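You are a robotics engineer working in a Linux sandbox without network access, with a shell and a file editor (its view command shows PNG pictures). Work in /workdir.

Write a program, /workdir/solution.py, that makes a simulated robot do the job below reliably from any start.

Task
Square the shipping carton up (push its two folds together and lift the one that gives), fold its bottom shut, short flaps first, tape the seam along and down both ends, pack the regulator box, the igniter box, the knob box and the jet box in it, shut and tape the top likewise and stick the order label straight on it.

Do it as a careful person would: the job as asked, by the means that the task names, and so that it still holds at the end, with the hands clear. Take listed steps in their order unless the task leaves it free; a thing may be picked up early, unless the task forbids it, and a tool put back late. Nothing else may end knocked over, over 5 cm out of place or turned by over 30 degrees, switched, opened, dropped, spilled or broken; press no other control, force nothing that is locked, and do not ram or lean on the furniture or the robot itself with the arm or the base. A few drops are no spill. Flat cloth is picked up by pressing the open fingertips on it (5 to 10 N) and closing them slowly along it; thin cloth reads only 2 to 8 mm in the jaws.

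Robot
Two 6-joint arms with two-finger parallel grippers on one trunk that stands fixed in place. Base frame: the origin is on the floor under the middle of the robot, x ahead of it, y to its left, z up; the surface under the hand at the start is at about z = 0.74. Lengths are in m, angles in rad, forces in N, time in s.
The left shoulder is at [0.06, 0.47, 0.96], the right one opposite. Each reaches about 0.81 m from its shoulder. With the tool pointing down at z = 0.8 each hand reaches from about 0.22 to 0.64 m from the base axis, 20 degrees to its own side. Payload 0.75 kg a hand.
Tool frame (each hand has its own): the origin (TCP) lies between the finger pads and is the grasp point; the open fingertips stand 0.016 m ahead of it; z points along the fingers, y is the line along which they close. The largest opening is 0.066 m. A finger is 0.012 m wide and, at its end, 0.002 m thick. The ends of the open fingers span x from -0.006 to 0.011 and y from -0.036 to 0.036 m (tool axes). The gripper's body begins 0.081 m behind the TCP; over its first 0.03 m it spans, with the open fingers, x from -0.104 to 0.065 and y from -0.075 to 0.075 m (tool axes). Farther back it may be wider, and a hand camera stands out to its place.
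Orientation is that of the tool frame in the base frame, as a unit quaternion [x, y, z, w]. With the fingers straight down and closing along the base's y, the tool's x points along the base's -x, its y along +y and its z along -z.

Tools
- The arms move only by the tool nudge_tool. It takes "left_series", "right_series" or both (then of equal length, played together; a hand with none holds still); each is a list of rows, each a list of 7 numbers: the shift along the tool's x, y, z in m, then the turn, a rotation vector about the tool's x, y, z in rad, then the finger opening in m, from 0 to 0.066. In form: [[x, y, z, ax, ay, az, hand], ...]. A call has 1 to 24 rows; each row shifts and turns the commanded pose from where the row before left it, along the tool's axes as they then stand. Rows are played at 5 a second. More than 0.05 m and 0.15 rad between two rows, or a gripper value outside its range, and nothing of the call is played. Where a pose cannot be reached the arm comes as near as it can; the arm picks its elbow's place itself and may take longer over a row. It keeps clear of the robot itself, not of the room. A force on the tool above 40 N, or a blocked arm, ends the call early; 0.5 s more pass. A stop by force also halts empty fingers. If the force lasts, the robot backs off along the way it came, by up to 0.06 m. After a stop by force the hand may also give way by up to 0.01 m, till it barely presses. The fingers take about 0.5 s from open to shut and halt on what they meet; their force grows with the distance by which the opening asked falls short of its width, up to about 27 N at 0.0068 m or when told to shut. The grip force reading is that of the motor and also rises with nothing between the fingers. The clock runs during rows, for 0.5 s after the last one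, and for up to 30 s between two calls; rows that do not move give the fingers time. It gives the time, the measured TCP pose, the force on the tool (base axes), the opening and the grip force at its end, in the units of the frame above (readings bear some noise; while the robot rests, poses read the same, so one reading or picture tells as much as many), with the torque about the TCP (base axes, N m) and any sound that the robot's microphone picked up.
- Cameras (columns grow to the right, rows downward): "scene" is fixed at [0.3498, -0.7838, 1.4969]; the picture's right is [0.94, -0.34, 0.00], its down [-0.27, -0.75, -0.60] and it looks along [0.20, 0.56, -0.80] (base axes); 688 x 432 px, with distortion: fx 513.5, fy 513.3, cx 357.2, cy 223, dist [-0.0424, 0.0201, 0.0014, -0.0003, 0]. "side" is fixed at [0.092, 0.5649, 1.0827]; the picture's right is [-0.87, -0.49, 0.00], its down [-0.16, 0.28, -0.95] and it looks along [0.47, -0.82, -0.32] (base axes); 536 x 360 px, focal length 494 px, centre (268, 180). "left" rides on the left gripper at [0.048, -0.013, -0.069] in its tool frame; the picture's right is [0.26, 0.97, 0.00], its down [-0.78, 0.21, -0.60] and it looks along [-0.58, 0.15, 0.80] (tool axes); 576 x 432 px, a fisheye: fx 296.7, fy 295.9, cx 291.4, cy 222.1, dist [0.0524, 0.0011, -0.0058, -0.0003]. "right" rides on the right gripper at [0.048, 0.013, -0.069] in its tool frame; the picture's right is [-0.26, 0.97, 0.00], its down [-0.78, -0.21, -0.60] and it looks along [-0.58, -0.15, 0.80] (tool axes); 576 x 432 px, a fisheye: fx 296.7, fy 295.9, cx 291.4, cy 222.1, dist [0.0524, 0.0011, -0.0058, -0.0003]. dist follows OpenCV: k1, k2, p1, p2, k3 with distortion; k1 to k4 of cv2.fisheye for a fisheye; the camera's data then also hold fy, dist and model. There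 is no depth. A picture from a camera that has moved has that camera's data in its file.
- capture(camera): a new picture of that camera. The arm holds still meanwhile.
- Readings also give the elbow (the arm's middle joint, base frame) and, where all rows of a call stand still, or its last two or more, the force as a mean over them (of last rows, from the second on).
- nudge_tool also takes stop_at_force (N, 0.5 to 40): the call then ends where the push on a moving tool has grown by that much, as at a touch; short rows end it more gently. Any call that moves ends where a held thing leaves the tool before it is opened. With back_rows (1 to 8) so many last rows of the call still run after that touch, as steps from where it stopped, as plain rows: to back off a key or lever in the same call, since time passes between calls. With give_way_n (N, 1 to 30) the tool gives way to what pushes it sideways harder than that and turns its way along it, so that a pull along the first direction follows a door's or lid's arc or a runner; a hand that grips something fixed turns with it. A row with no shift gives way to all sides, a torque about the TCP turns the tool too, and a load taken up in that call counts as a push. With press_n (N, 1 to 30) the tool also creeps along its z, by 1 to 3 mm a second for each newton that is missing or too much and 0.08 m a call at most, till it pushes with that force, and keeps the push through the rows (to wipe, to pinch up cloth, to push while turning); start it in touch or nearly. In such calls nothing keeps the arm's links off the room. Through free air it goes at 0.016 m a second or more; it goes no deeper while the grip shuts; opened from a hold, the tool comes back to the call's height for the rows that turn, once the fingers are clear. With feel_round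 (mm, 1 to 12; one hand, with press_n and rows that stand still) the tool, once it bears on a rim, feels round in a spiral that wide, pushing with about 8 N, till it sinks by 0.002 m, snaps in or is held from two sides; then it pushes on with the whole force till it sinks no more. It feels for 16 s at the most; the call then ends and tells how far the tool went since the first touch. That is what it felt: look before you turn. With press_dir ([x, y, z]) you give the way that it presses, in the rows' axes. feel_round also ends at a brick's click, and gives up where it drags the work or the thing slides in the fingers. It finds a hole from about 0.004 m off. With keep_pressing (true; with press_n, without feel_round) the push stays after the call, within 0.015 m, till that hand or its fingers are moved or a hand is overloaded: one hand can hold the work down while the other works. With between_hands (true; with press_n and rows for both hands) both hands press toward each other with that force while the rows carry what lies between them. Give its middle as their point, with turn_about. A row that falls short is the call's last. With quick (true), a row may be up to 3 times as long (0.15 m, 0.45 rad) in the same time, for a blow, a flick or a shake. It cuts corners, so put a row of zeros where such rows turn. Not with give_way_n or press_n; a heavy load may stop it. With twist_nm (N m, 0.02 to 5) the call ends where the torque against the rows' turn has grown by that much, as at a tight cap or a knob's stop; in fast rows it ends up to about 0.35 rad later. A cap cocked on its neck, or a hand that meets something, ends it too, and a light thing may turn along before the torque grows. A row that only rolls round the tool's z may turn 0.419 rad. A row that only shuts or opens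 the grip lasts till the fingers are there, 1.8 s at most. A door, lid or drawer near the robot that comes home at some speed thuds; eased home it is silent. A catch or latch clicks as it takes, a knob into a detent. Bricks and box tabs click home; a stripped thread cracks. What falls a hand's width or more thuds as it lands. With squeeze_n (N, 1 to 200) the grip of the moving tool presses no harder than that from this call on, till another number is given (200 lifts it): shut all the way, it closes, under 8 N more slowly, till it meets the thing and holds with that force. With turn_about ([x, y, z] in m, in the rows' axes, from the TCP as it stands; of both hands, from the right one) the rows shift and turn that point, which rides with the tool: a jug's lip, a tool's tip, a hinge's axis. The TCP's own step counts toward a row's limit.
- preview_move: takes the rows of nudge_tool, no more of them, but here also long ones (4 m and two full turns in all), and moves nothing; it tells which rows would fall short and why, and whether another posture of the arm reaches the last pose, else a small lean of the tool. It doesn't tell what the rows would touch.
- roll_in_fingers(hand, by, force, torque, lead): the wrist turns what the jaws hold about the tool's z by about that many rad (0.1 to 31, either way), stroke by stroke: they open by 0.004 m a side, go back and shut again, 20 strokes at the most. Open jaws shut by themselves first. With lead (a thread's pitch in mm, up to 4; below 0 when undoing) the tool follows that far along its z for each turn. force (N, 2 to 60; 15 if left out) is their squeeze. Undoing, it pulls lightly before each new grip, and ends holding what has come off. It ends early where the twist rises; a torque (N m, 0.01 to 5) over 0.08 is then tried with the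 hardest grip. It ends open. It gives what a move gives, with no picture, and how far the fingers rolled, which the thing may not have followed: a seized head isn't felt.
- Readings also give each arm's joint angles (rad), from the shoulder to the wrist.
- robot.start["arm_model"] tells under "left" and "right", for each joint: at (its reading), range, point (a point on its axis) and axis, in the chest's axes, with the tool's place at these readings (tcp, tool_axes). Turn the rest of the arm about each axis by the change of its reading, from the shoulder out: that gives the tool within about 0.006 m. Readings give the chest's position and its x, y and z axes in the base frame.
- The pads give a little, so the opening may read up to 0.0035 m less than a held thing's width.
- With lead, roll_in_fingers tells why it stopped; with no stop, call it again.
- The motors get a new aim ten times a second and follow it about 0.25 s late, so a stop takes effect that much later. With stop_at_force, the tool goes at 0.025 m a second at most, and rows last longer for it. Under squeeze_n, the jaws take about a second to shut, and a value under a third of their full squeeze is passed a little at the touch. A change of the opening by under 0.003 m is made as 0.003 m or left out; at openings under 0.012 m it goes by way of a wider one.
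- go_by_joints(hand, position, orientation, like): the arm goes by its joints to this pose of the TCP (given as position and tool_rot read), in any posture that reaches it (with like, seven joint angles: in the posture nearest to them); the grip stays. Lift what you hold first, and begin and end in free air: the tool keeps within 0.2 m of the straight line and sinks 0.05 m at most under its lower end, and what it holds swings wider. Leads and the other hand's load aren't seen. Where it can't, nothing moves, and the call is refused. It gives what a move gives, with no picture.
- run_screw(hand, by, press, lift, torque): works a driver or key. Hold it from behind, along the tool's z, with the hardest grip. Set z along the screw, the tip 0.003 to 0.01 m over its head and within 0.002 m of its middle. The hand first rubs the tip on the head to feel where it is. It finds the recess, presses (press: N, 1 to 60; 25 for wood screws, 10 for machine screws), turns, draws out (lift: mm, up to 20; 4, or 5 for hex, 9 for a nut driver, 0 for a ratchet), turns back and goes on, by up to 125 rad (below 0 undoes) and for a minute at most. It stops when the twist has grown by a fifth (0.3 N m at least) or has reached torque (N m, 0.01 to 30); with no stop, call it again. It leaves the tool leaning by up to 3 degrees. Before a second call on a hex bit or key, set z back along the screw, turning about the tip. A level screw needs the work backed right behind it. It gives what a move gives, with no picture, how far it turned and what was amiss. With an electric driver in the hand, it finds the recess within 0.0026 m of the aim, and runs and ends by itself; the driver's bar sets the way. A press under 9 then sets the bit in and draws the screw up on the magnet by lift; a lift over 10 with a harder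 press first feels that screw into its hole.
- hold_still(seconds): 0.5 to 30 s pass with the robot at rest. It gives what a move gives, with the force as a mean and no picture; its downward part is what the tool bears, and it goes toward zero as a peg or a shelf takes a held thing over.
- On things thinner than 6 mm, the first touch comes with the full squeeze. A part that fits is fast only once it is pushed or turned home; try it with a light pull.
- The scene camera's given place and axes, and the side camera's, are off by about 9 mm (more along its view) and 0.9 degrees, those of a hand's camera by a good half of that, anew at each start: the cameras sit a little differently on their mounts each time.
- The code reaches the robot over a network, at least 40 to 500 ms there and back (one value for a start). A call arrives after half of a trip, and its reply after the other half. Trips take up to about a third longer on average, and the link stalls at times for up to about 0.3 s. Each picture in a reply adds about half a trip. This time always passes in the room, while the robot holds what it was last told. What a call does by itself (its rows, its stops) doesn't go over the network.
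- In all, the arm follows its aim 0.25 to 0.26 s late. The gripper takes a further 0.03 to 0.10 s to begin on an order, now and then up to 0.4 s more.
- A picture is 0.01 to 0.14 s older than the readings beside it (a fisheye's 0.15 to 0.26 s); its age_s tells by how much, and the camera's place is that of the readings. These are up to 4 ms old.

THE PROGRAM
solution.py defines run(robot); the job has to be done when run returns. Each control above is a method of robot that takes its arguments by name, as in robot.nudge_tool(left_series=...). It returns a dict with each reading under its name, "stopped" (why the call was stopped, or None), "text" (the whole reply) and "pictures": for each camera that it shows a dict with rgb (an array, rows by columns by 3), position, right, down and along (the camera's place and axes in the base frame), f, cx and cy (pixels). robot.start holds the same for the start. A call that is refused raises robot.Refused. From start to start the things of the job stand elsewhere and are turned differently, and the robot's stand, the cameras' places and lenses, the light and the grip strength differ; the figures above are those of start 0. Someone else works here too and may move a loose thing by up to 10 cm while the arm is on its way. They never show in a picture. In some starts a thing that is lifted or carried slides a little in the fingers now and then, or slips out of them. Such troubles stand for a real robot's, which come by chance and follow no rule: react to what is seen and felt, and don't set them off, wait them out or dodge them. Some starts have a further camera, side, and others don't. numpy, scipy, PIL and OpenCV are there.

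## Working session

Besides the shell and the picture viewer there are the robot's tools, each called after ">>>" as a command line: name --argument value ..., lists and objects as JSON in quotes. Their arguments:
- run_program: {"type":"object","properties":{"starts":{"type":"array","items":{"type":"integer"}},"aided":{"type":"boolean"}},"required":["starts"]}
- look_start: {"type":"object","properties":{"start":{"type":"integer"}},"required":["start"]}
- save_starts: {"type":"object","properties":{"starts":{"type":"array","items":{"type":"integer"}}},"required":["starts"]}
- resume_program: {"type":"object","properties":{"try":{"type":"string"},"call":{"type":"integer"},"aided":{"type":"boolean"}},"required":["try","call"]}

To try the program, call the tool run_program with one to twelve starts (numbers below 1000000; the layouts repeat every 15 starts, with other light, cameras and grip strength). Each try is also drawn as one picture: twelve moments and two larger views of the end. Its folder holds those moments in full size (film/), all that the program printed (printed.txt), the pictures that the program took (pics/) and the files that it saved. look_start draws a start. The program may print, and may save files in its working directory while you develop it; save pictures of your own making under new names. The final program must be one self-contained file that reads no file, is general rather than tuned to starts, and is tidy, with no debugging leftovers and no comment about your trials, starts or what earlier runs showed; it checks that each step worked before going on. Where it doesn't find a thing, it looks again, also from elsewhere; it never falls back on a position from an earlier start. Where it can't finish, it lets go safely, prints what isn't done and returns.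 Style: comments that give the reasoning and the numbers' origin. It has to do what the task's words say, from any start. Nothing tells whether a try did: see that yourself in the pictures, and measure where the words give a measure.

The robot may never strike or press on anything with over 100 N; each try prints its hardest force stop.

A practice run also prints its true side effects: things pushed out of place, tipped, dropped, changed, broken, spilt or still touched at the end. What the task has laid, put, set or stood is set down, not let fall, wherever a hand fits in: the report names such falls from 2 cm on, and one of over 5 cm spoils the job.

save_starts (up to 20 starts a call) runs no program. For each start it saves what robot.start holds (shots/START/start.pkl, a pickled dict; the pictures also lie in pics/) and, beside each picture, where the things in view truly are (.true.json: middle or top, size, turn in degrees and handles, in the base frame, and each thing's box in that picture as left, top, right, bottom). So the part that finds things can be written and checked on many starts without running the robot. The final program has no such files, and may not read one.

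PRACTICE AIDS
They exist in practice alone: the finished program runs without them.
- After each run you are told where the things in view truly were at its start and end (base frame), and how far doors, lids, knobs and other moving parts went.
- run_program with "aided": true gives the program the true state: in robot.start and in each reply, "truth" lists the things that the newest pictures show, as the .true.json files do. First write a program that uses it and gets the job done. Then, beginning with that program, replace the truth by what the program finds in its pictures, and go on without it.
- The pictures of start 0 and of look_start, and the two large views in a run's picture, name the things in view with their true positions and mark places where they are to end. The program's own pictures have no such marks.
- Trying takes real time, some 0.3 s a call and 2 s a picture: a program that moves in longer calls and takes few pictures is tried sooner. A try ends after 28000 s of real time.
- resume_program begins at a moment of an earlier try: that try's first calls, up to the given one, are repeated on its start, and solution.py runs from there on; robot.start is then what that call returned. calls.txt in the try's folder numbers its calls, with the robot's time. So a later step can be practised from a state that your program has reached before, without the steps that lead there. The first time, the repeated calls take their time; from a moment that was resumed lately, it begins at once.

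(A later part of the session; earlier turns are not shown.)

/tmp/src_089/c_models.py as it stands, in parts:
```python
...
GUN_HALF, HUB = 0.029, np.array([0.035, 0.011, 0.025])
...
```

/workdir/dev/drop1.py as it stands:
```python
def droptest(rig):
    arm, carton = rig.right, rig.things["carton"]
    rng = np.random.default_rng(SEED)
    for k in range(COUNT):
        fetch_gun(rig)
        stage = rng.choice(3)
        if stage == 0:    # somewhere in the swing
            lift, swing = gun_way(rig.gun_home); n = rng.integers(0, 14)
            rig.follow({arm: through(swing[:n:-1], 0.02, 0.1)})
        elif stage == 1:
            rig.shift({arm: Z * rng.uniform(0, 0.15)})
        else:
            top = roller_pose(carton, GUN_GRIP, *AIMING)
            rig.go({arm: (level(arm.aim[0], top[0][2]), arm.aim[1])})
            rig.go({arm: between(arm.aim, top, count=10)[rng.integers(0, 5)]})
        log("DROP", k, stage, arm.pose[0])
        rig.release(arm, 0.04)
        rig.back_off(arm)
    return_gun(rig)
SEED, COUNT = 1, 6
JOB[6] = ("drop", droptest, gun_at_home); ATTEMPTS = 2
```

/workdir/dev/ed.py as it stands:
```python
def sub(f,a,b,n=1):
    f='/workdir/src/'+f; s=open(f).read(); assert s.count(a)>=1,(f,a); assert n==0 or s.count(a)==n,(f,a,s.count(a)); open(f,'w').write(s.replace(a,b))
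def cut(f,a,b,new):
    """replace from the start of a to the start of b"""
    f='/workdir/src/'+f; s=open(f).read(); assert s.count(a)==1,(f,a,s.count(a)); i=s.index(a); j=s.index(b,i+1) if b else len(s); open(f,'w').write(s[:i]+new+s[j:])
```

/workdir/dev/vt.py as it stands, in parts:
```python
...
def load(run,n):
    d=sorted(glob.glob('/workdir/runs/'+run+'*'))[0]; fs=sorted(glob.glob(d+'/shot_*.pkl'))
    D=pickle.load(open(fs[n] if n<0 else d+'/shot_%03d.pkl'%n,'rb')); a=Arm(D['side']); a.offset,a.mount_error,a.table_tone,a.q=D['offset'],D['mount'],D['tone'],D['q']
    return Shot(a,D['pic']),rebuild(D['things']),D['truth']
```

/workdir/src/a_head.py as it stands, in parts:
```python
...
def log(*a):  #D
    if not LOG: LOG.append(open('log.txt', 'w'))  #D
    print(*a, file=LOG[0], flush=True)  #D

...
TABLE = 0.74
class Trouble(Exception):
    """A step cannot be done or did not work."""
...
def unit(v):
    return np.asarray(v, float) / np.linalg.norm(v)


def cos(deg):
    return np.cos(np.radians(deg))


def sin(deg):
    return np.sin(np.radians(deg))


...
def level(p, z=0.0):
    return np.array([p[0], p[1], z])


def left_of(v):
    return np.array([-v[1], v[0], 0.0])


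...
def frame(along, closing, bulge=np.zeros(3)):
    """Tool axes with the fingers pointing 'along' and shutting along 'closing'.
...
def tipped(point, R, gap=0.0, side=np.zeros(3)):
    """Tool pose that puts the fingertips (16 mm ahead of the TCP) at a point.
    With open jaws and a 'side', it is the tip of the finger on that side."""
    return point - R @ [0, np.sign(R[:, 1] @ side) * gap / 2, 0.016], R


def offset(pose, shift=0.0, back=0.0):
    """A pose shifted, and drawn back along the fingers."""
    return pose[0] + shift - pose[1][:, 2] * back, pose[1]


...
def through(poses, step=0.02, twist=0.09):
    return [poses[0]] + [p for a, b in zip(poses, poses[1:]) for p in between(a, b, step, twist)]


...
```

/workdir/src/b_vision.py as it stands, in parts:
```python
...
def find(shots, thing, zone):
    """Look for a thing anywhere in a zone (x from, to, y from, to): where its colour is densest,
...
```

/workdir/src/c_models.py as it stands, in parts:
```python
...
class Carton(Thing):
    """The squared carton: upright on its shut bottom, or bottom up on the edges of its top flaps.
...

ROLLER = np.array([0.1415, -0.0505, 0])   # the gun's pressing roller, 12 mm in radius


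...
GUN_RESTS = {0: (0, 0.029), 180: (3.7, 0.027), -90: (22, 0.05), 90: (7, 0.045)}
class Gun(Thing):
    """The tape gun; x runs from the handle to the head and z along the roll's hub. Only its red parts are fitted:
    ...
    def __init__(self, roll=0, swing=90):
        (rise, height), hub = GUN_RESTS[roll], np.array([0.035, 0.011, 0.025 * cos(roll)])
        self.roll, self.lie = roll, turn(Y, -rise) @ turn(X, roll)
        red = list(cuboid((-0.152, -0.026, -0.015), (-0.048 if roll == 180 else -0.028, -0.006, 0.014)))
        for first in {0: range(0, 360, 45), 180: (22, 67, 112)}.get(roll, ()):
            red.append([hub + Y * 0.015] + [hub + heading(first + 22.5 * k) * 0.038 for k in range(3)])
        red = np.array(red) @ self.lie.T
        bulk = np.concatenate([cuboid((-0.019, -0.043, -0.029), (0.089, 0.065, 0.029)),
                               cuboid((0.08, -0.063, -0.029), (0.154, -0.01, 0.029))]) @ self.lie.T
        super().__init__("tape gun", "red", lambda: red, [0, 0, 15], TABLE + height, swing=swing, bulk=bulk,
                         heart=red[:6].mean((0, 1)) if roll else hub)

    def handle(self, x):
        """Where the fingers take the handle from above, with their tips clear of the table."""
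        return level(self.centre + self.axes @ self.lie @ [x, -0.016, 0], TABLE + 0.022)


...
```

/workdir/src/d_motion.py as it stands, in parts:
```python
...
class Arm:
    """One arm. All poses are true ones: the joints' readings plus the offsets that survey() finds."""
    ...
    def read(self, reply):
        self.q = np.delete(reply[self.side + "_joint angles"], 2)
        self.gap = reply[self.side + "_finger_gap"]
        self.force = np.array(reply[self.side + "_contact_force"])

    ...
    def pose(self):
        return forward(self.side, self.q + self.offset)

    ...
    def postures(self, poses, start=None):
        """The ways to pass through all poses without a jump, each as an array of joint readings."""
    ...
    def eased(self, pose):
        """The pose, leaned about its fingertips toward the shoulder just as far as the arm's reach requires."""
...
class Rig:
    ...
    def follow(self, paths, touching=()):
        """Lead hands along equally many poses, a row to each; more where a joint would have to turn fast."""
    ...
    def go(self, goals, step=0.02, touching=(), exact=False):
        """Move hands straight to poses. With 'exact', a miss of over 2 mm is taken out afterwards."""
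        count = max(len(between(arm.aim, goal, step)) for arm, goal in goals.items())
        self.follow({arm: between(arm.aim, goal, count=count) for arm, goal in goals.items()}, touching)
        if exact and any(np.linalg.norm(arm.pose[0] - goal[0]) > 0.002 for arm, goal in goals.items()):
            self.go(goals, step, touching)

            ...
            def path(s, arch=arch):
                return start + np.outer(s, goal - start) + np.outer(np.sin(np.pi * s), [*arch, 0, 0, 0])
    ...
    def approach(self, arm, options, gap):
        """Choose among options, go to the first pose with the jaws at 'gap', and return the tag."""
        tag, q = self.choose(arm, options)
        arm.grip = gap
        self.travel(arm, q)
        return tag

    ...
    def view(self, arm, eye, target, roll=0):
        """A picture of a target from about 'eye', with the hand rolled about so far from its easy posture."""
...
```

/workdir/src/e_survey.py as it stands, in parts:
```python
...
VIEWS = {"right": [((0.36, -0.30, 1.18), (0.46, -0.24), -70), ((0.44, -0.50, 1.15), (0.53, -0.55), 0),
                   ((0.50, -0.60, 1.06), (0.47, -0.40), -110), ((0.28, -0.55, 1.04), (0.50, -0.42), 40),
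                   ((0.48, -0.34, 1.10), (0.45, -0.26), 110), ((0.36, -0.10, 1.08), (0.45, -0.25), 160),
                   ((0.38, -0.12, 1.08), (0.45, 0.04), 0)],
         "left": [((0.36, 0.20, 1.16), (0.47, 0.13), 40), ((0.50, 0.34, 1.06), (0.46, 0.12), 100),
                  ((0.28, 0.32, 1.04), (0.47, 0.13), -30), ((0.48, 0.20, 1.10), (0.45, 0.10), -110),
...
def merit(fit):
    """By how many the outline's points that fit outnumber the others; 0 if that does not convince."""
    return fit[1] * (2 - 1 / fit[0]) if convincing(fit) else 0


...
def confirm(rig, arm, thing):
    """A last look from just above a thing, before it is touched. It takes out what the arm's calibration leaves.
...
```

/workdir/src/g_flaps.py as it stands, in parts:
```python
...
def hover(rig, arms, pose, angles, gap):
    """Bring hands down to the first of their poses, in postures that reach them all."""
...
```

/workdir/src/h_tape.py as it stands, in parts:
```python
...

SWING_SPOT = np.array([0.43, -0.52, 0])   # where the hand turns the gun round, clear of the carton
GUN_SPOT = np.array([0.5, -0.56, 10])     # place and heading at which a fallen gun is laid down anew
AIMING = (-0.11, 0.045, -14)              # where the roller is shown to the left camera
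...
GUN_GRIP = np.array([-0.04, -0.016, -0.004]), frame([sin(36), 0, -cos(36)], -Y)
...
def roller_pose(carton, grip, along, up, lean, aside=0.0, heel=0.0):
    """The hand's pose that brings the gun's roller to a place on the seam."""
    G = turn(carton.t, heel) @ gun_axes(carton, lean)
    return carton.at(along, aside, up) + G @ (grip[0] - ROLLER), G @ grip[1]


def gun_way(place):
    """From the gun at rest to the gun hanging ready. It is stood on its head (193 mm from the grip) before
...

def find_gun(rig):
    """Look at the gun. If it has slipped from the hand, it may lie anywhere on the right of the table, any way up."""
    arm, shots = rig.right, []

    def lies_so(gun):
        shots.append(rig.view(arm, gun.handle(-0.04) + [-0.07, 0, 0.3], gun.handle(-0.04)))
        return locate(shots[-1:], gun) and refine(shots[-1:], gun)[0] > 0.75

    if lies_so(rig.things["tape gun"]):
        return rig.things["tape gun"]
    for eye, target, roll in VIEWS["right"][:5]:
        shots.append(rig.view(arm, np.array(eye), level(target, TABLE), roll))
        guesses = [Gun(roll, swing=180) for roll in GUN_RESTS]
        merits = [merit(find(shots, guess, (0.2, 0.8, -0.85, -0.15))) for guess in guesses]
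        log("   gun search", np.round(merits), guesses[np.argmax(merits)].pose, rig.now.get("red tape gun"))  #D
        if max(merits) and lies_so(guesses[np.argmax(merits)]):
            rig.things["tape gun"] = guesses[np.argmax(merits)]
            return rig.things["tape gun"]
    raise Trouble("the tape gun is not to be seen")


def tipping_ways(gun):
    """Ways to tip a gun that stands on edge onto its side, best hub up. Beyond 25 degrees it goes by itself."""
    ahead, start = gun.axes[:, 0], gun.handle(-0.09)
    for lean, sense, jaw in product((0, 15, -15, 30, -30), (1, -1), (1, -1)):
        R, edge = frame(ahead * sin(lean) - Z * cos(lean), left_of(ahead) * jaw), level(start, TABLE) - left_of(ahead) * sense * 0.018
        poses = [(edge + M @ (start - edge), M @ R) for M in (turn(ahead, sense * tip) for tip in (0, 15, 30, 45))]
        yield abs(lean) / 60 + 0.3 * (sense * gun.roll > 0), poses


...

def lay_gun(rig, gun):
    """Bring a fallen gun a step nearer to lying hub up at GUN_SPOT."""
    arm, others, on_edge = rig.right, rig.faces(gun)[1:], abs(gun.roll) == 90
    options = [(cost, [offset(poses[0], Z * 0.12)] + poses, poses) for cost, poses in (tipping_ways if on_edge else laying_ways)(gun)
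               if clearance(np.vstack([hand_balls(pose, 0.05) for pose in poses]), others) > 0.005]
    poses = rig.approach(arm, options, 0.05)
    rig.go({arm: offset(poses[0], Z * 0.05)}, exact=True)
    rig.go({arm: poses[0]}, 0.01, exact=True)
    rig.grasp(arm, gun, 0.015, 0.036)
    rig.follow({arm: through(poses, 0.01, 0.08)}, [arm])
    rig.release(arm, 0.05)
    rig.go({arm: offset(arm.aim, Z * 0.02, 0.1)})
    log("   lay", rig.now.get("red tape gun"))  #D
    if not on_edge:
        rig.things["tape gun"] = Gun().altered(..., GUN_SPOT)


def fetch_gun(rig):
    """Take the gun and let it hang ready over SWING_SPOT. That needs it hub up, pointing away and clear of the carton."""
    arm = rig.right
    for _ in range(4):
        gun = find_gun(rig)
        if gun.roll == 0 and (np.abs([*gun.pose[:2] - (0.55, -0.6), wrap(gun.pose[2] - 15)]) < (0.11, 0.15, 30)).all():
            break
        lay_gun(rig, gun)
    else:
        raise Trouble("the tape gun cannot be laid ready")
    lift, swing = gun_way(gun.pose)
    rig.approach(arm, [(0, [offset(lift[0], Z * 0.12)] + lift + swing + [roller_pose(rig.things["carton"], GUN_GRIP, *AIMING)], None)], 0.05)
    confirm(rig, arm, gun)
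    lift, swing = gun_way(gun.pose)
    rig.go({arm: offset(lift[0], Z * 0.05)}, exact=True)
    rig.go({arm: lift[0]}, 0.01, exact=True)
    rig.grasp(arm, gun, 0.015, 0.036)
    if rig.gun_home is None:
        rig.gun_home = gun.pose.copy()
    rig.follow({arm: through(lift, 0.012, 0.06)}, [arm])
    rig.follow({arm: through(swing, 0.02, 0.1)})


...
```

```bash
cd /workdir; python3 - <<'E'
exec(open('/workdir/dev/ed.py').read())
cut('h_tape.py','def find_gun','def tipping_ways','''def find_gun(rig):
    """Look at the gun from above. If it has slipped from the hand, it may lie anywhere on the right of the table, any way up."""
    gun, shots = rig.things["tape gun"], []
    for eye, target, roll in VIEWS["right"]:
        if gun:
            eye, target = gun.handle(-0.02) + [-0.07, 0, 0.3], gun.handle(-0.02)
        shots.append(rig.view(rig.right, np.array(eye), level(target, TABLE), roll * (len(shots) > 0)))
        guesses = [Gun(lie, swing=180) for lie in GUN_RESTS]
        merits = [merit(find(shots, guess, (0.2, 0.8, -0.85, -0.15))) for guess in guesses]
        expected, gun = gun, guesses[np.argmax(merits)] if max(merits) else None
        log("   gun search", np.round(merits), gun and gun.pose, rig.now.get("red tape gun"))  #D
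        if gun and expected and gun.roll == expected.roll and np.linalg.norm(gun.handle(-0.09) - expected.handle(-0.09)) < 0.04:
            rig.things["tape gun"] = gun
            return gun
    raise Trouble("the tape gun is not to be seen")


''')
sub('h_tape.py','''    confirm(rig, arm, gun)
''','''    gun.swing = 20   # From this near, only the round hub may show.
    confirm(rig, arm, gun)
''')
E
sed -i 's/SEED, COUNT = 1, 6/SEED, COUNT = 2, 8/; s/ATTEMPTS = 2/ATTEMPTS = 3/; s/rng = np.random.default_rng(SEED)/rng = RNG/; s/^JOB\[6\]/RNG = np.random.default_rng(SEED)\nJOB[6]/' dev/drop1.py; dev/cfg "('103',5)" 6 dev/all.py dev/drop1.py
cat > dev/gl <<'E'
#!/bin/bash
cd /workdir; dev/lg "DROP|MISHAP|TROUBLE|gun search|lay |gun home|miss.*stopped" 330 | sed "s/'name': 'red tape gun', //;s/'size': [^]]*\], //;s/'foot_top_z.*//;s/{'centre': //;s/'yaw': //;s/'tilt': //" | cut -c1-130
E
chmod +x dev/gl
```

```text
(no output)
```

>>> resume_program --try "103_start15" --call 240 --aided true

```text
start 15: the program ran to its end; ended at 1100 s after 174 calls; force stops 0; side effects: sp gun on the floor; picture: runs/106_start15/film.png
truly, at the start (base frame, m): shipping carton middle [0.57, -0.259, 0.742], turned -93.0 degrees; regulator box middle [0.443, 0.027, 0.759], turned 161.0 degrees; shipping carton inside top [0.526, -0.256, 0.828], turned -93.0 degrees; igniter box middle [0.352, 0.095, 0.755], turned -6.0 degrees; knob box middle [0.566, -0.071, 0.759], turned -98.0 degrees; jet box middle [0.452, 0.194, 0.753], turned 140.0 degrees; order label middle [0.542, 0.068, 0.815], turned -92.0 degrees; shipping carton front bottom flap middle [0.476, -0.254, 0.742], turned to 0.0 degrees (shut 90.0, open 0.0); shipping carton left bottom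 flap middle [0.482, -0.219, 0.749], turned to 0.0 degrees (shut 90.0, open 0.0); shipping carton back bottom flap middle [0.467, -0.423, 0.752], turned to 0.0 degrees (shut 90.0, open 0.0); shipping carton right bottom flap middle [0.469, -0.459, 0.745], turned to -0.0 degrees (shut 90.0, open 0.0); shipping carton left wall middle [0.572, -0.224, 0.749], turned to 2.0 degrees (shut 90.0, open 0.0); shipping carton back wall middle [0.561, -0.428, 0.752], turned to 178.0 degrees (shut 90.0, open 0.0); shipping carton right wall middle [0.559, -0.464, 0.745], turned to 2.0 degrees (shut 90.0, open 0.0); shipping carton left top flap middle [0.662, -0.229, 0.749], turned to 0.0 degrees (shut 90.0, open 0.0); shipping carton front top flap middle [0.664, -0.264, 0.742], turned to 0.0 degrees (shut 90.0, open 0.0)
truly, at the end (base frame, m): shipping carton middle [0.356, -0.162, 0.876], turned -38.0 degrees; regulator box middle [0.536, 0.197, 0.759], turned 150.0 degrees; shipping carton inside top [0.409, -0.094, 0.921], turned -38.0 degrees; igniter box middle [0.356, 0.18, 0.755], turned -180.0 degrees; knob box middle [0.628, 0.187, 0.759], turned -150.0 degrees; jet box middle [0.452, 0.194, 0.753], turned 140.0 degrees; order label middle [0.542, 0.068, 0.815], turned -92.0 degrees; shipping carton front bottom flap middle [0.355, -0.163, 0.97], turned to -1.4 degrees (shut 90.0, open 0.0); brass thumb nut middle [0.354, 0.393, 0.761], turned -90.0 degrees
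truly, parts that move: shipping carton front bottom flap turns from 90 (shut) to 0 (open) degrees: 0 at the start, -1.4 to 0 on the way, -1.4 at the end; shipping carton left bottom flap turns from 90 (shut) to 0 (open) degrees: 0 at the start, 0 to 84.9 on the way, 84.9 at the end; shipping carton back bottom flap turns from 90 (shut) to 0 (open) degrees: 0 at the start, -0.5 to 0 on the way, -0.5 at the end; shipping carton right bottom flap turns from 90 (shut) to 0 (open) degrees: -0 at the start, -0 to 90.3 on the way, 90.3 at the end; shipping carton left wall turns from 90 (shut) to 0 (open) degrees: 2 at the start, 2 to 87.7 on the way, 87.7 at the end; shipping carton back wall turns from 90 (shut) to 0 (open) degrees: 178 at the start, 92.3 to 178 on the way, 92.3 at the end; shipping carton right wall turns from 90 (shut) to 0 (open) degrees: 2 at the start, 2 to 87.7 on the way, 87.7 at the end; shipping carton left top flap turns from 90 (shut) to 0 (open) degrees: 0 at the start, 0 to 0 on the way, -0 at the end
Mishap in 'drop': the tape gun is not to be seen
Gave up: the tape gun is not to be seen. Not done: drop; turn the carton over; place it for packing; open its top wide; pack the regulator box; pack the igniter box; pack the knob box; pack the jet box; place it for taping again; fold the short top flaps; shut and tape the top; stick the label on; put the tape gun back
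```

```bash
cd /workdir; dev/gl
```

```text
 gun search [65 0 0 0] [0.614 -0.692 27.663] [0.621, -0.69, 0.769], 28.0, 0, 
DROP 0 2 [0.452 -0.463 1.134]
 gun search [0 17 0 22] [0.538 -0.418 164.485] None
 gun search [136 0 0 0] [0.523 -0.428 157.724] [0.531, -0.428, 0.769], 158.0, 0, 
 gun search [235 0 0 0] [0.523 -0.428 157.866] [0.531, -0.428, 0.769], 158.0, 0, 
 lay [0.516, -0.558, 0.769], 11.0, 0, 
 gun search [77 31 0 0] [0.509 -0.56 10.397] [0.516, -0.558, 0.769], 11.0, 0, 
DROP 1 0 [0.432 -0.52 0.965]
 gun search [63 0 0 0] [0.404 -0.53 -33.537] [0.461, -0.575, 0.769], 97.0, 0, 
 gun search [187 0 0 0] [0.454 -0.574 96.388] [0.461, -0.575, 0.769], 97.0, 0, 
 gun search [282 0 0 0] [0.454 -0.574 96.416] [0.461, -0.575, 0.769], 97.0, 0, 
 lay [0.51, -0.56, 0.769], 10.0, 0, 
 gun search [84 20 0 0] [0.503 -0.562 9.237] [0.51, -0.56, 0.769], 10.0, 0, 
DROP 2 1 [0.427 -0.52 1]
 gun search [0 0 0 0] None None
 gun search [0 0 0 0] None None
 gun search [0 0 0 0] None None
 gun search [0 0 0 0] None None
 gun search [0 0 0 0] None None
 gun search [0 0 0 0] None None
 gun search [0 0 0 0] None None
MISHAP the tape gun is not to be seen
 gun search [0 0 0 0] None None
 gun search [0 0 0 0] None None
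 gun search [0 0 0 0] None None
 gun search [0 0 0 0] None None
 gun search [0 0 0 0] None None
 gun search [0 0 0 0] None None
 gun search [0 0 0 0] None None
TROUBLE the tape gun is not to be seen
```

```bash
cd /workdir; cat > /tmp/b.py <<'E'
exec(open('/workdir/dev/vt.py').read())
homes=[]
for k in range(15):
    for f in glob.glob(f'/workdir/shots/{k}/pics/*scene*.true.json')[:1]:
        J=json.load(open(f)); J=J if isinstance(J,list) else next(v for v in J.values() if isinstance(v,list))
        for t in J:
            if 'gun' in t['name']: homes.append((*t['centre'][:2],t['yaw']))
print(np.array(homes).T)
a=Arm('right'); c=Carton(False,(0.40,-0.09),142)
for spot in ((0.43,-0.52),(0.46,-0.53),(0.48,-0.53),(0.5,-0.53)):
    SWING_SPOT=np.array([*spot,0]); out=[]
    for h in homes+[tuple(GUN_SPOT),(0.45,-0.46,-14),(0.45,-0.74,44),(0.65,-0.74,44),(0.65,-0.46,-14)]:
        l,s=gun_way(np.array(h)); ch=a.postures(through([offset(l[0],Z*0.12)]+l+s+[roller_pose(c,GUN_GRIP,*AIMING)],0.03,0.15))
        ch=[x for x in ch if x[0,4]>0] or ch
        out.append('%.2f/%.1f'%(np.abs(ch[0][:,4]).min(), np.abs(ch[0][:,5]).max()) if ch else '--')
    print(spot,*out)
E
python3 /tmp/b.py
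```

```text
[]
(0.43, -0.52) 0.32/2.6 -- 0.56/2.6 -- --
(0.46, -0.53) 0.32/2.6 -- 0.56/2.6 -- --
(0.48, -0.53) 0.32/2.6 -- 0.56/2.6 -- --
(0.5, -0.53) 0.32/2.6 -- 0.56/2.6 -- --
```

```bash
cd /workdir; python3 - <<'E'
s=open('/tmp/b.py').read()
a=s.index('homes=[]'); b=s.index('print(np.array')
s=s[:a]+'''homes={}
for d in sorted(glob.glob('/workdir/runs/09[89]_*')+glob.glob('/workdir/runs/10[0-3]_*')):
    if os.path.exists(d+'/state_0.pkl'): homes[int(d.split('start')[1])%15]=tuple(pickle.load(open(d+'/state_0.pkl','rb'))[0]['tape gun'][0])
print(sorted(homes)); homes=[homes[k] for k in sorted(homes)]
'''+s[b:]
s=s.replace("(0.45,-0.46,-14),(0.45,-0.74,44),(0.65,-0.74,44),(0.65,-0.46,-14)","").replace("'%.2f/%.1f'%(np.abs(ch[0][:,4]).min(), np.abs(ch[0][:,5]).max())","'%.2f'%ch[0][:,4].min()")
s+='''
SWING_SPOT=np.array([0.47,-0.53,0])
for h in (-15,0,15,30,45):
    print(h,end=': ')
    for y in (-0.74,-0.65,-0.55,-0.46):
        for x in (0.45,0.5,0.55,0.6,0.65):
            l,s=gun_way(np.array([x,y,h])); ch=a.postures(through([offset(l[0],Z*0.12)]+l+s+[roller_pose(c,GUN_GRIP,*AIMING)],0.03,0.15))
            print('%2d'%(10*np.abs(ch[0][:,4]).min()) if ch else '--',end=' ')
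        print('|',end=' ')
    print()
'''
open('/tmp/b.py','w').write(s)
E
python3 /tmp/b.py
```

```text
[0, 1, 2, 3, 4, 5, 6, 7, 8, 9, 10, 11, 12, 13, 14]
[[  0.615   0.528   0.466   0.469   0.528   0.46    0.54    0.474   0.617   0.468   0.467   0.475   0.474   0.477   0.484]
 [ -0.69   -0.419  -0.608  -0.557  -0.557  -0.614  -0.523  -0.504  -0.593  -0.563  -0.51   -0.657  -0.568  -0.614  -0.505]
 [ 28.002  19.686   9.745  10.138  10.35    8.983   6.549  10.239  18.509   9.908  -0.158  10.053  -8.118 -10.703  18.44 ]]
(0.43, -0.52) 0.56 0.23 0.39 0.32 0.32 0.39 0.22 0.24 0.49 0.33 0.13 0.47 0.13 0.17 0.33 0.32
(0.46, -0.53) 0.56 0.23 0.39 0.32 0.32 0.39 0.22 0.24 0.49 0.33 0.13 0.47 0.13 0.17 0.33 0.32
(0.48, -0.53) 0.56 0.23 0.39 0.32 0.32 0.39 0.22 0.24 0.49 0.33 0.13 0.47 0.13 0.17 0.33 0.32
(0.5, -0.53) 0.56 0.23 0.39 0.32 0.32 0.39 0.22 0.24 0.49 0.32 0.13 0.47 0.13 0.16 0.33 0.32
-15:  2  2  2  2  3 |  1  1  1  0  1 | -- -- -- -- -- | -- -- -- -- -- | 
0:  4  4  4  4  5 |  3  3  3  3  3 |  2  1  1  1  1 | -- -- -- -- -- | 
15:  5  5  5  5  5 |  5  5  5  5  5 |  3  3  3  3  3 |  2  2  2  2  2 | 
30:  5  5  5  5 -- |  5  5  5  5  5 |  5  5  5  5  5 |  3  3  4  4  4 | 
45:  5  5  5 -- -- |  5  5  5  5  5 |  5  5  5  5  5 |  5  5  5  5  5 | 
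```

```bash
cd /workdir; python3 - <<'E'
exec(open('/workdir/dev/ed.py').read())
sub('h_tape.py','SWING_SPOT = np.array([0.43, -0.52, 0])   # where the hand turns the gun round, clear of the carton','SWING_SPOT = np.array([0.48, -0.53, 0])   # where the gun is turned round, clear of the carton and the table\'s edge')
cut('h_tape.py','''        if gun.roll == 0 and (np.abs''','''    gun.swing = 20''','''        lift, swing = gun_way(gun.pose)
        poses = [offset(lift[0], Z * 0.12)] + lift + swing + [roller_pose(rig.things["carton"], GUN_GRIP, *AIMING)]
        if gun.roll == 0 and abs(gun.pose[2] - 15) < 35 and gun.pose[1] < -0.38 and arm.postures(through(poses, 0.03, 0.15)):
            break
        lay_gun(rig, gun)
    else:
        raise Trouble("the tape gun cannot be laid ready")
    rig.approach(arm, [(0, poses, None)], 0.05)
''')
E
sed -i 's/SEED, COUNT = 2, 8/SEED, COUNT = 3, 12/' dev/drop1.py; dev/cfg "('103',5)" 6 dev/all.py dev/drop1.py
```

```text
(no output)
```

>>> resume_program --try "103_start15" --call 240 --aided true

```text
start 15: the program ran to its end; ended at 736 s after 87 calls; force stops 0; side effects: none; picture: runs/107_start15/film.png
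truly, at the start (base frame, m): shipping carton middle [0.57, -0.259, 0.742], turned -93.0 degrees; regulator box middle [0.443, 0.027, 0.759], turned 161.0 degrees; shipping carton inside top [0.526, -0.256, 0.828], turned -93.0 degrees; igniter box middle [0.352, 0.095, 0.755], turned -6.0 degrees; knob box middle [0.566, -0.071, 0.759], turned -98.0 degrees; jet box middle [0.452, 0.194, 0.753], turned 140.0 degrees; order label middle [0.542, 0.068, 0.815], turned -92.0 degrees; shipping carton front bottom flap middle [0.476, -0.254, 0.742], turned to 0.0 degrees (shut 90.0, open 0.0); shipping carton left bottom flap middle [0.482, -0.219, 0.749], turned to 0.0 degrees (shut 90.0, open 0.0); shipping carton back bottom flap middle [0.467, -0.423, 0.752], turned to 0.0 degrees (shut 90.0, open 0.0); shipping carton right bottom flap middle [0.469, -0.459, 0.745], turned to -0.0 degrees (shut 90.0, open 0.0); shipping carton left wall middle [0.572, -0.224, 0.749], turned to 2.0 degrees (shut 90.0, open 0.0); shipping carton back wall middle [0.561, -0.428, 0.752], turned to 178.0 degrees (shut 90.0, open 0.0); shipping carton right wall middle [0.559, -0.464, 0.745], turned to 2.0 degrees (shut 90.0, open 0.0); shipping carton left top flap middle [0.662, -0.229, 0.749], turned to 0.0 degrees (shut 90.0, open 0.0); shipping carton front top flap middle [0.664, -0.264, 0.742], turned to 0.0 degrees (shut 90.0, open 0.0)
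truly, at the end (base frame, m): shipping carton middle [0.356, -0.162, 0.876], turned -38.0 degrees; regulator box middle [0.536, 0.197, 0.759], turned 150.0 degrees; shipping carton inside top [0.409, -0.094, 0.921], turned -38.0 degrees; igniter box middle [0.356, 0.18, 0.755], turned -180.0 degrees; knob box middle [0.628, 0.187, 0.759], turned -150.0 degrees; jet box middle [0.452, 0.194, 0.753], turned 140.0 degrees; order label middle [0.542, 0.068, 0.815], turned -92.0 degrees; shipping carton front bottom flap middle [0.355, -0.163, 0.97], turned to -1.4 degrees (shut 90.0, open 0.0)
truly, parts that move: shipping carton front bottom flap turns from 90 (shut) to 0 (open) degrees: 0 at the start, -1.4 to 0 on the way, -1.4 at the end; shipping carton left bottom flap turns from 90 (shut) to 0 (open) degrees: 0 at the start, 0 to 84.9 on the way, 84.9 at the end; shipping carton back bottom flap turns from 90 (shut) to 0 (open) degrees: 0 at the start, -0.5 to 0 on the way, -0.5 at the end; shipping carton right bottom flap turns from 90 (shut) to 0 (open) degrees: -0 at the start, -0 to 90.3 on the way, 90.3 at the end; shipping carton left wall turns from 90 (shut) to 0 (open) degrees: 2 at the start, 2 to 87.7 on the way, 87.7 at the end; shipping carton back wall turns from 90 (shut) to 0 (open) degrees: 178 at the start, 92.3 to 178 on the way, 92.3 at the end; shipping carton right wall turns from 90 (shut) to 0 (open) degrees: 2 at the start, 2 to 87.7 on the way, 87.7 at the end; shipping carton left top flap turns from 90 (shut) to 0 (open) degrees: 0 at the start, 0 to 0 on the way, -0 at the end
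Mishap in 'drop': the right hand cannot reach
again: drop
Mishap in 'drop': the right hand cannot reach
again: drop
Mishap in 'drop': the right hand cannot reach
again: drop
Gave up: it did not work in 3 attempts. Not done: drop; turn the carton over; place it for packing; open its top wide; pack the regulator box; pack the igniter box; pack the knob box; pack the jet box; place it for taping again; fold the short top flaps; shut and tape the top; stick the label on; put the tape gun back
```

```bash
cd /workdir; dev/gl
```

```text
 gun search [65 0 0 0] [0.614 -0.692 27.621] [0.621, -0.69, 0.769], 28.0, 0, 
DROP 0 2 [0.486 -0.505 1.136]
 gun search [0 0 0 0] None [0.703, -0.666, 0.789], 161.0, 90, 
 gun search [0 0 27 0] [0.696 -0.669 159.995] None
 gun search [0 0 58 0] [0.694 -0.67 160.706] [0.703, -0.666, 0.789], 161.0, 90, 
MISHAP the right hand cannot reach
 gun search [0 0 35 0] [0.697 -0.671 161.155] [0.703, -0.666, 0.789], 161.0, 90, 
gun home [0.081 0.019 133.477]
 gun search [0 0 34 0] [0.697 -0.671 160.936] [0.703, -0.666, 0.789], 161.0, 90, 
MISHAP the right hand cannot reach
 gun search [0 0 39 0] [0.696 -0.671 160.738] [0.703, -0.666, 0.789], 161.0, 90, 
gun home [0.081 0.02 133.06]
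 gun search [0 0 32 0] [0.696 -0.671 161.305] [0.703, -0.666, 0.789], 161.0, 90, 
MISHAP the right hand cannot reach
 gun search [0 0 34 0] [0.696 -0.671 160.947] [0.703, -0.666, 0.789], 161.0, 90, 
gun home [0.08 0.019 133.268]
TROUBLE it did not work in 3 attempts
```

```bash
cd /workdir; python3 - <<'E'
exec(open('/workdir/dev/ed.py').read())
sub('h_tape.py','def lay_gun(rig, gun):','''def drag_gun(rig, gun):
    """Pull a fallen gun into the open, with the fingertips pressed on the far side of its roll."""
    arm, pull = rig.right, level(SWING_SPOT - gun.handle(-0.06))
    top = gun.centre + gun.axes @ gun.lie @ HUB - unit(pull) * 0.022 + Z * (0.025 + 0.025 * abs(sin(gun.roll)))

    def pose(arm, key):
        return arm.eased(tipped(top + pull * key[0] + Z * key[1], frame(-Z, left_of(pull), -X)))

    keys = (0, 0.015), (0, -0.03), (0.8, -0.02), (0.8, 0.07)
    hover(rig, [arm], pose, keys, 0)
    rig.follow({arm: through([pose(arm, key) for key in keys], 0.007)}, [arm])
    log("   lay drag", rig.now.get("red tape gun"))  #D
    gun.pose[:2] += 0.8 * pull[:2]


def lay_gun(rig, gun):''')
sub('h_tape.py','''    poses = rig.approach(arm, options, 0.05)
    rig.go({arm: offset(poses[0], Z * 0.05)}''','''    try:
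        poses = rig.approach(arm, options, 0.05)
    except Trouble:
        return drag_gun(rig, gun)
    rig.go({arm: offset(poses[0], Z * 0.05)}''')
sub('h_tape.py','''    for _ in range(4):
        gun = find_gun(rig)''','''    for _ in range(6):
        gun = find_gun(rig)''')
sub('c_models.py','''GUN_RESTS[roll], np.array([0.035, 0.011, 0.025 * cos(roll)])''','''GUN_RESTS[roll], HUB + Z * 0.025 * cos(roll)''')
sub('c_models.py','''ROLLER = np.array([0.1415, -0.0505, 0])   # the gun's pressing roller, 12 mm in radius
''','''HUB = np.array([0.035, 0.011, 0])         # the middle of the tape gun's roll, which is 54 mm in radius
ROLLER = np.array([0.1415, -0.0505, 0])   # its pressing roller, 12 mm in radius
''')
E
dev/cfg "('103',5)" 6 dev/all.py dev/drop1.py
```

```text
(no output)
```

>>> resume_program --try "103_start15" --call 240 --aided true

```text
start 15: the program ran to its end; ended at 2159 s after 566 calls; force stops 0; side effects: none; picture: runs/108_start15/film.png
truly, at the start (base frame, m): shipping carton middle [0.57, -0.259, 0.742], turned -93.0 degrees; regulator box middle [0.443, 0.027, 0.759], turned 161.0 degrees; shipping carton inside top [0.526, -0.256, 0.828], turned -93.0 degrees; igniter box middle [0.352, 0.095, 0.755], turned -6.0 degrees; knob box middle [0.566, -0.071, 0.759], turned -98.0 degrees; jet box middle [0.452, 0.194, 0.753], turned 140.0 degrees; order label middle [0.542, 0.068, 0.815], turned -92.0 degrees; shipping carton front bottom flap middle [0.476, -0.254, 0.742], turned to 0.0 degrees (shut 90.0, open 0.0); shipping carton left bottom flap middle [0.482, -0.219, 0.749], turned to 0.0 degrees (shut 90.0, open 0.0); shipping carton back bottom flap middle [0.467, -0.423, 0.752], turned to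 0.0 degrees (shut 90.0, open 0.0); shipping carton right bottom flap middle [0.469, -0.459, 0.745], turned to -0.0 degrees (shut 90.0, open 0.0); shipping carton left wall middle [0.572, -0.224, 0.749], turned to 2.0 degrees (shut 90.0, open 0.0); shipping carton back wall middle [0.561, -0.428, 0.752], turned to 178.0 degrees (shut 90.0, open 0.0); shipping carton right wall middle [0.559, -0.464, 0.745], turned to 2.0 degrees (shut 90.0, open 0.0); shipping carton left top flap middle [0.662, -0.229, 0.749], turned to 0.0 degrees (shut 90.0, open 0.0); shipping carton front top flap middle [0.664, -0.264, 0.742], turned to 0.0 degrees (shut 90.0, open 0.0)
truly, at the end (base frame, m): shipping carton middle [0.342, -0.146, 0.876], turned -41.0 degrees; regulator box middle [0.536, 0.197, 0.759], turned 150.0 degrees; shipping carton inside top [0.399, -0.081, 0.921], turned -41.0 degrees; igniter box middle [0.356, 0.18, 0.755], turned -180.0 degrees; knob box middle [0.628, 0.187, 0.759], turned -150.0 degrees; jet box middle [0.452, 0.194, 0.753], turned 140.0 degrees; order label middle [0.542, 0.068, 0.815], turned -92.0 degrees; shipping carton front bottom flap middle [0.342, -0.146, 0.97], turned to -0.5 degrees (shut 90.0, open 0.0); brass thumb nut middle [0.354, 0.393, 0.761], turned -90.0 degrees
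truly, parts that move: shipping carton front bottom flap turns from 90 (shut) to 0 (open) degrees: 0 at the start, -1.4 to 0 on the way, -0.5 at the end; shipping carton left bottom flap turns from 90 (shut) to 0 (open) degrees: 0 at the start, 0 to 84.9 on the way, 84.7 at the end; shipping carton back bottom flap turns from 90 (shut) to 0 (open) degrees: 0 at the start, -0.5 to 0 on the way, -0.5 at the end; shipping carton right bottom flap turns from 90 (shut) to 0 (open) degrees: -0 at the start, -0 to 90.3 on the way, 90.3 at the end; shipping carton left wall turns from 90 (shut) to 0 (open) degrees: 2 at the start, 2 to 87.7 on the way, 87.7 at the end; shipping carton back wall turns from 90 (shut) to 0 (open) degrees: 178 at the start, 92.3 to 178 on the way, 92.3 at the end; shipping carton right wall turns from 90 (shut) to 0 (open) degrees: 2 at the start, 2 to 87.7 on the way, 87.7 at the end; shipping carton left top flap turns from 90 (shut) to 0 (open) degrees: 0 at the start, 0 to 0 on the way, -0 at the end
```

```bash
cd /workdir; dev/gl | awk '/gun search/{l=$0; n++; next} {if(l)print n, l; l=""; n=0; print}'
```

```text
1  gun search [67 0 0 0] [0.614 -0.692 27.696] [0.621, -0.69, 0.769], 28.0, 0, 
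DROP 0 2 [0.487 -0.505 1.135]
2  gun search [0 87 0 0] [0.616 -0.657 151.041] [0.627, -0.655, 0.767], 151.0, 176, 
 lay drag [0.492, -0.526, 0.767], 151.0, 176, 
1  gun search [0 55 0 0] [0.481 -0.529 151.236] [0.492, -0.526, 0.767], 151.0, 176, 
 lay [0.506, -0.561, 0.769], 11.0, 0, 
1  gun search [93 29 0 0] [0.498 -0.562 10.477] [0.506, -0.561, 0.769], 11.0, 0, 
DROP 1 0 [0.482 -0.529 0.967]
2  gun search [0 0 26 0] [0.378 -0.663 72.671] [0.389, -0.667, 0.789], 71.0, 90, 
 lay [0.442, -0.681, 0.769], 41.0, 0, 
2  gun search [140 0 0 0] [0.435 -0.681 40.34] [0.442, -0.681, 0.769], 41.0, 0, 
DROP 2 0 [0.478 -0.527 0.989]
2  gun search [0 0 42 0] [0.531 -0.415 -165.237] [0.538, -0.412, 0.789], -166.0, 90, 
 lay [0.523, -0.366, 0.769], 166.0, 0, 
2  gun search [199 0 0 0] [0.515 -0.366 165.226] [0.523, -0.366, 0.769], 166.0, 0, 
 lay [0.509, -0.556, 0.769], 10.0, 0, 
1  gun search [79 28 0 0] [0.502 -0.558 9.574] [0.509, -0.556, 0.769], 10.0, 0, 
DROP 3 2 [0.502 -0.436 1.136]
2  gun search [0 76 0 20] [0.588 -0.816 -136.384] [0.596, -0.812, 0.767], -138.0, 176, 
 lay drag [0.498, -0.649, 0.767], 168.0, 176, 
2  gun search [0 128 0 0] [0.487 -0.652 167.853] [0.498, -0.649, 0.767], 168.0, 176, 
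 lay [0.512, -0.561, 0.769], 11.0, 0, 
1  gun search [86 32 0 0] [0.505 -0.563 10.407] [0.512, -0.561, 0.769], 11.0, 0, 
DROP 4 0 [0.481 -0.529 0.964]
2  gun search [171 0 0 0] [0.479 -0.566 56.483] [0.486, -0.565, 0.769], 57.0, 0, 
 lay [0.502, -0.56, 0.769], 10.0, 0, 
1  gun search [90 13 0 0] [0.495 -0.561 9.17] [0.502, -0.56, 0.769], 10.0, 0, 
DROP 5 0 [0.479 -0.526 0.972]
2  gun search [0 104 0 0] [0.383 -0.707 136.403] [0.395, -0.706, 0.767], 136.0, 176, 
 lay [0.508, -0.563, 0.769], 11.0, 0, 
1  gun search [81 27 0 0] [0.501 -0.564 10.711] [0.508, -0.563, 0.769], 11.0, 0, 
DROP 6 1 [0.478 -0.532 1.007]
3  gun search [266 0 0 0] [0.409 -0.404 181.242] [0.416, -0.405, 0.769], -178.0, 0, 
 lay [0.514, -0.555, 0.769], 9.0, 0, 
1  gun search [78 23 0 0] [0.506 -0.557 8.92] [0.514, -0.555, 0.769], 9.0, 0, 
DROP 7 1 [0.475 -0.535 1.096]
4  gun search [305 0 0 0] [0.579 -0.435 172.427] [0.588, -0.436, 0.769], 173.0, 0, 
 lay [0.51, -0.557, 0.769], 10.0, 0, 
1  gun search [81 25 0 0] [0.503 -0.558 9.967] [0.51, -0.557, 0.769], 10.0, 0, 
DROP 8 0 [0.482 -0.529 0.961]
2  gun search [0 0 26 0] [0.414 -0.605 82.703] [0.425, -0.609, 0.789], 81.0, 90, 
 lay [0.476, -0.614, 0.769], 51.0, 0, 
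2  gun search [130 0 0 0] [0.468 -0.614 51.077] [0.476, -0.614, 0.769], 51.0, 0, 
 lay [0.507, -0.561, 0.769], 10.0, 0, 
1  gun search [79 22 0 0] [0.501 -0.562 9.723] [0.507, -0.561, 0.769], 10.0, 0, 
DROP 9 1 [0.475 -0.533 1.063]
2  gun search [161 0 0 0] [0.602 -0.54 128.675] [0.61, -0.541, 0.769], 129.0, 0, 
 lay [0.509, -0.557, 0.769], 10.0, 0, 
1  gun search [76 29 0 0] [0.502 -0.559 9.052] [0.509, -0.557, 0.769], 10.0, 0, 
DROP 10 1 [0.476 -0.531 1.056]
3  gun search [248 0 0 0] [0.507 -0.445 179.255] [0.516, -0.445, 0.769], 179.0, 0, 
 lay [0.51, -0.558, 0.769], 10.0, 0, 
1  gun search [65 27 0 0] [0.503 -0.56 9.667] [0.51, -0.558, 0.769], 10.0, 0, 
DROP 11 1 [0.478 -0.532 1.099]
2  gun search [150 0 0 0] [0.61 -0.515 155.901] [0.618, -0.516, 0.769], 156.0, 0, 
gun home [-0.006 0.176 128.219]
1  gun search [98 0 0 0] [0.61 -0.515 155.989] [0.618, -0.516, 0.769], 156.0, 0, 
 lay [0.509, -0.561, 0.769], 10.0, 0, 
2  gun search [67 0 0 0] [0.617 -0.687 27.305] [0.625, -0.685, 0.769], 28.0, 0, 
gun home [0.001 0.004 -0.377]
```

```bash
cd /workdir; dev/cfg None 99 dev/all.py; python3 -m pyflakes solution.py 2>/dev/null | head
```

```text
(no output)
```

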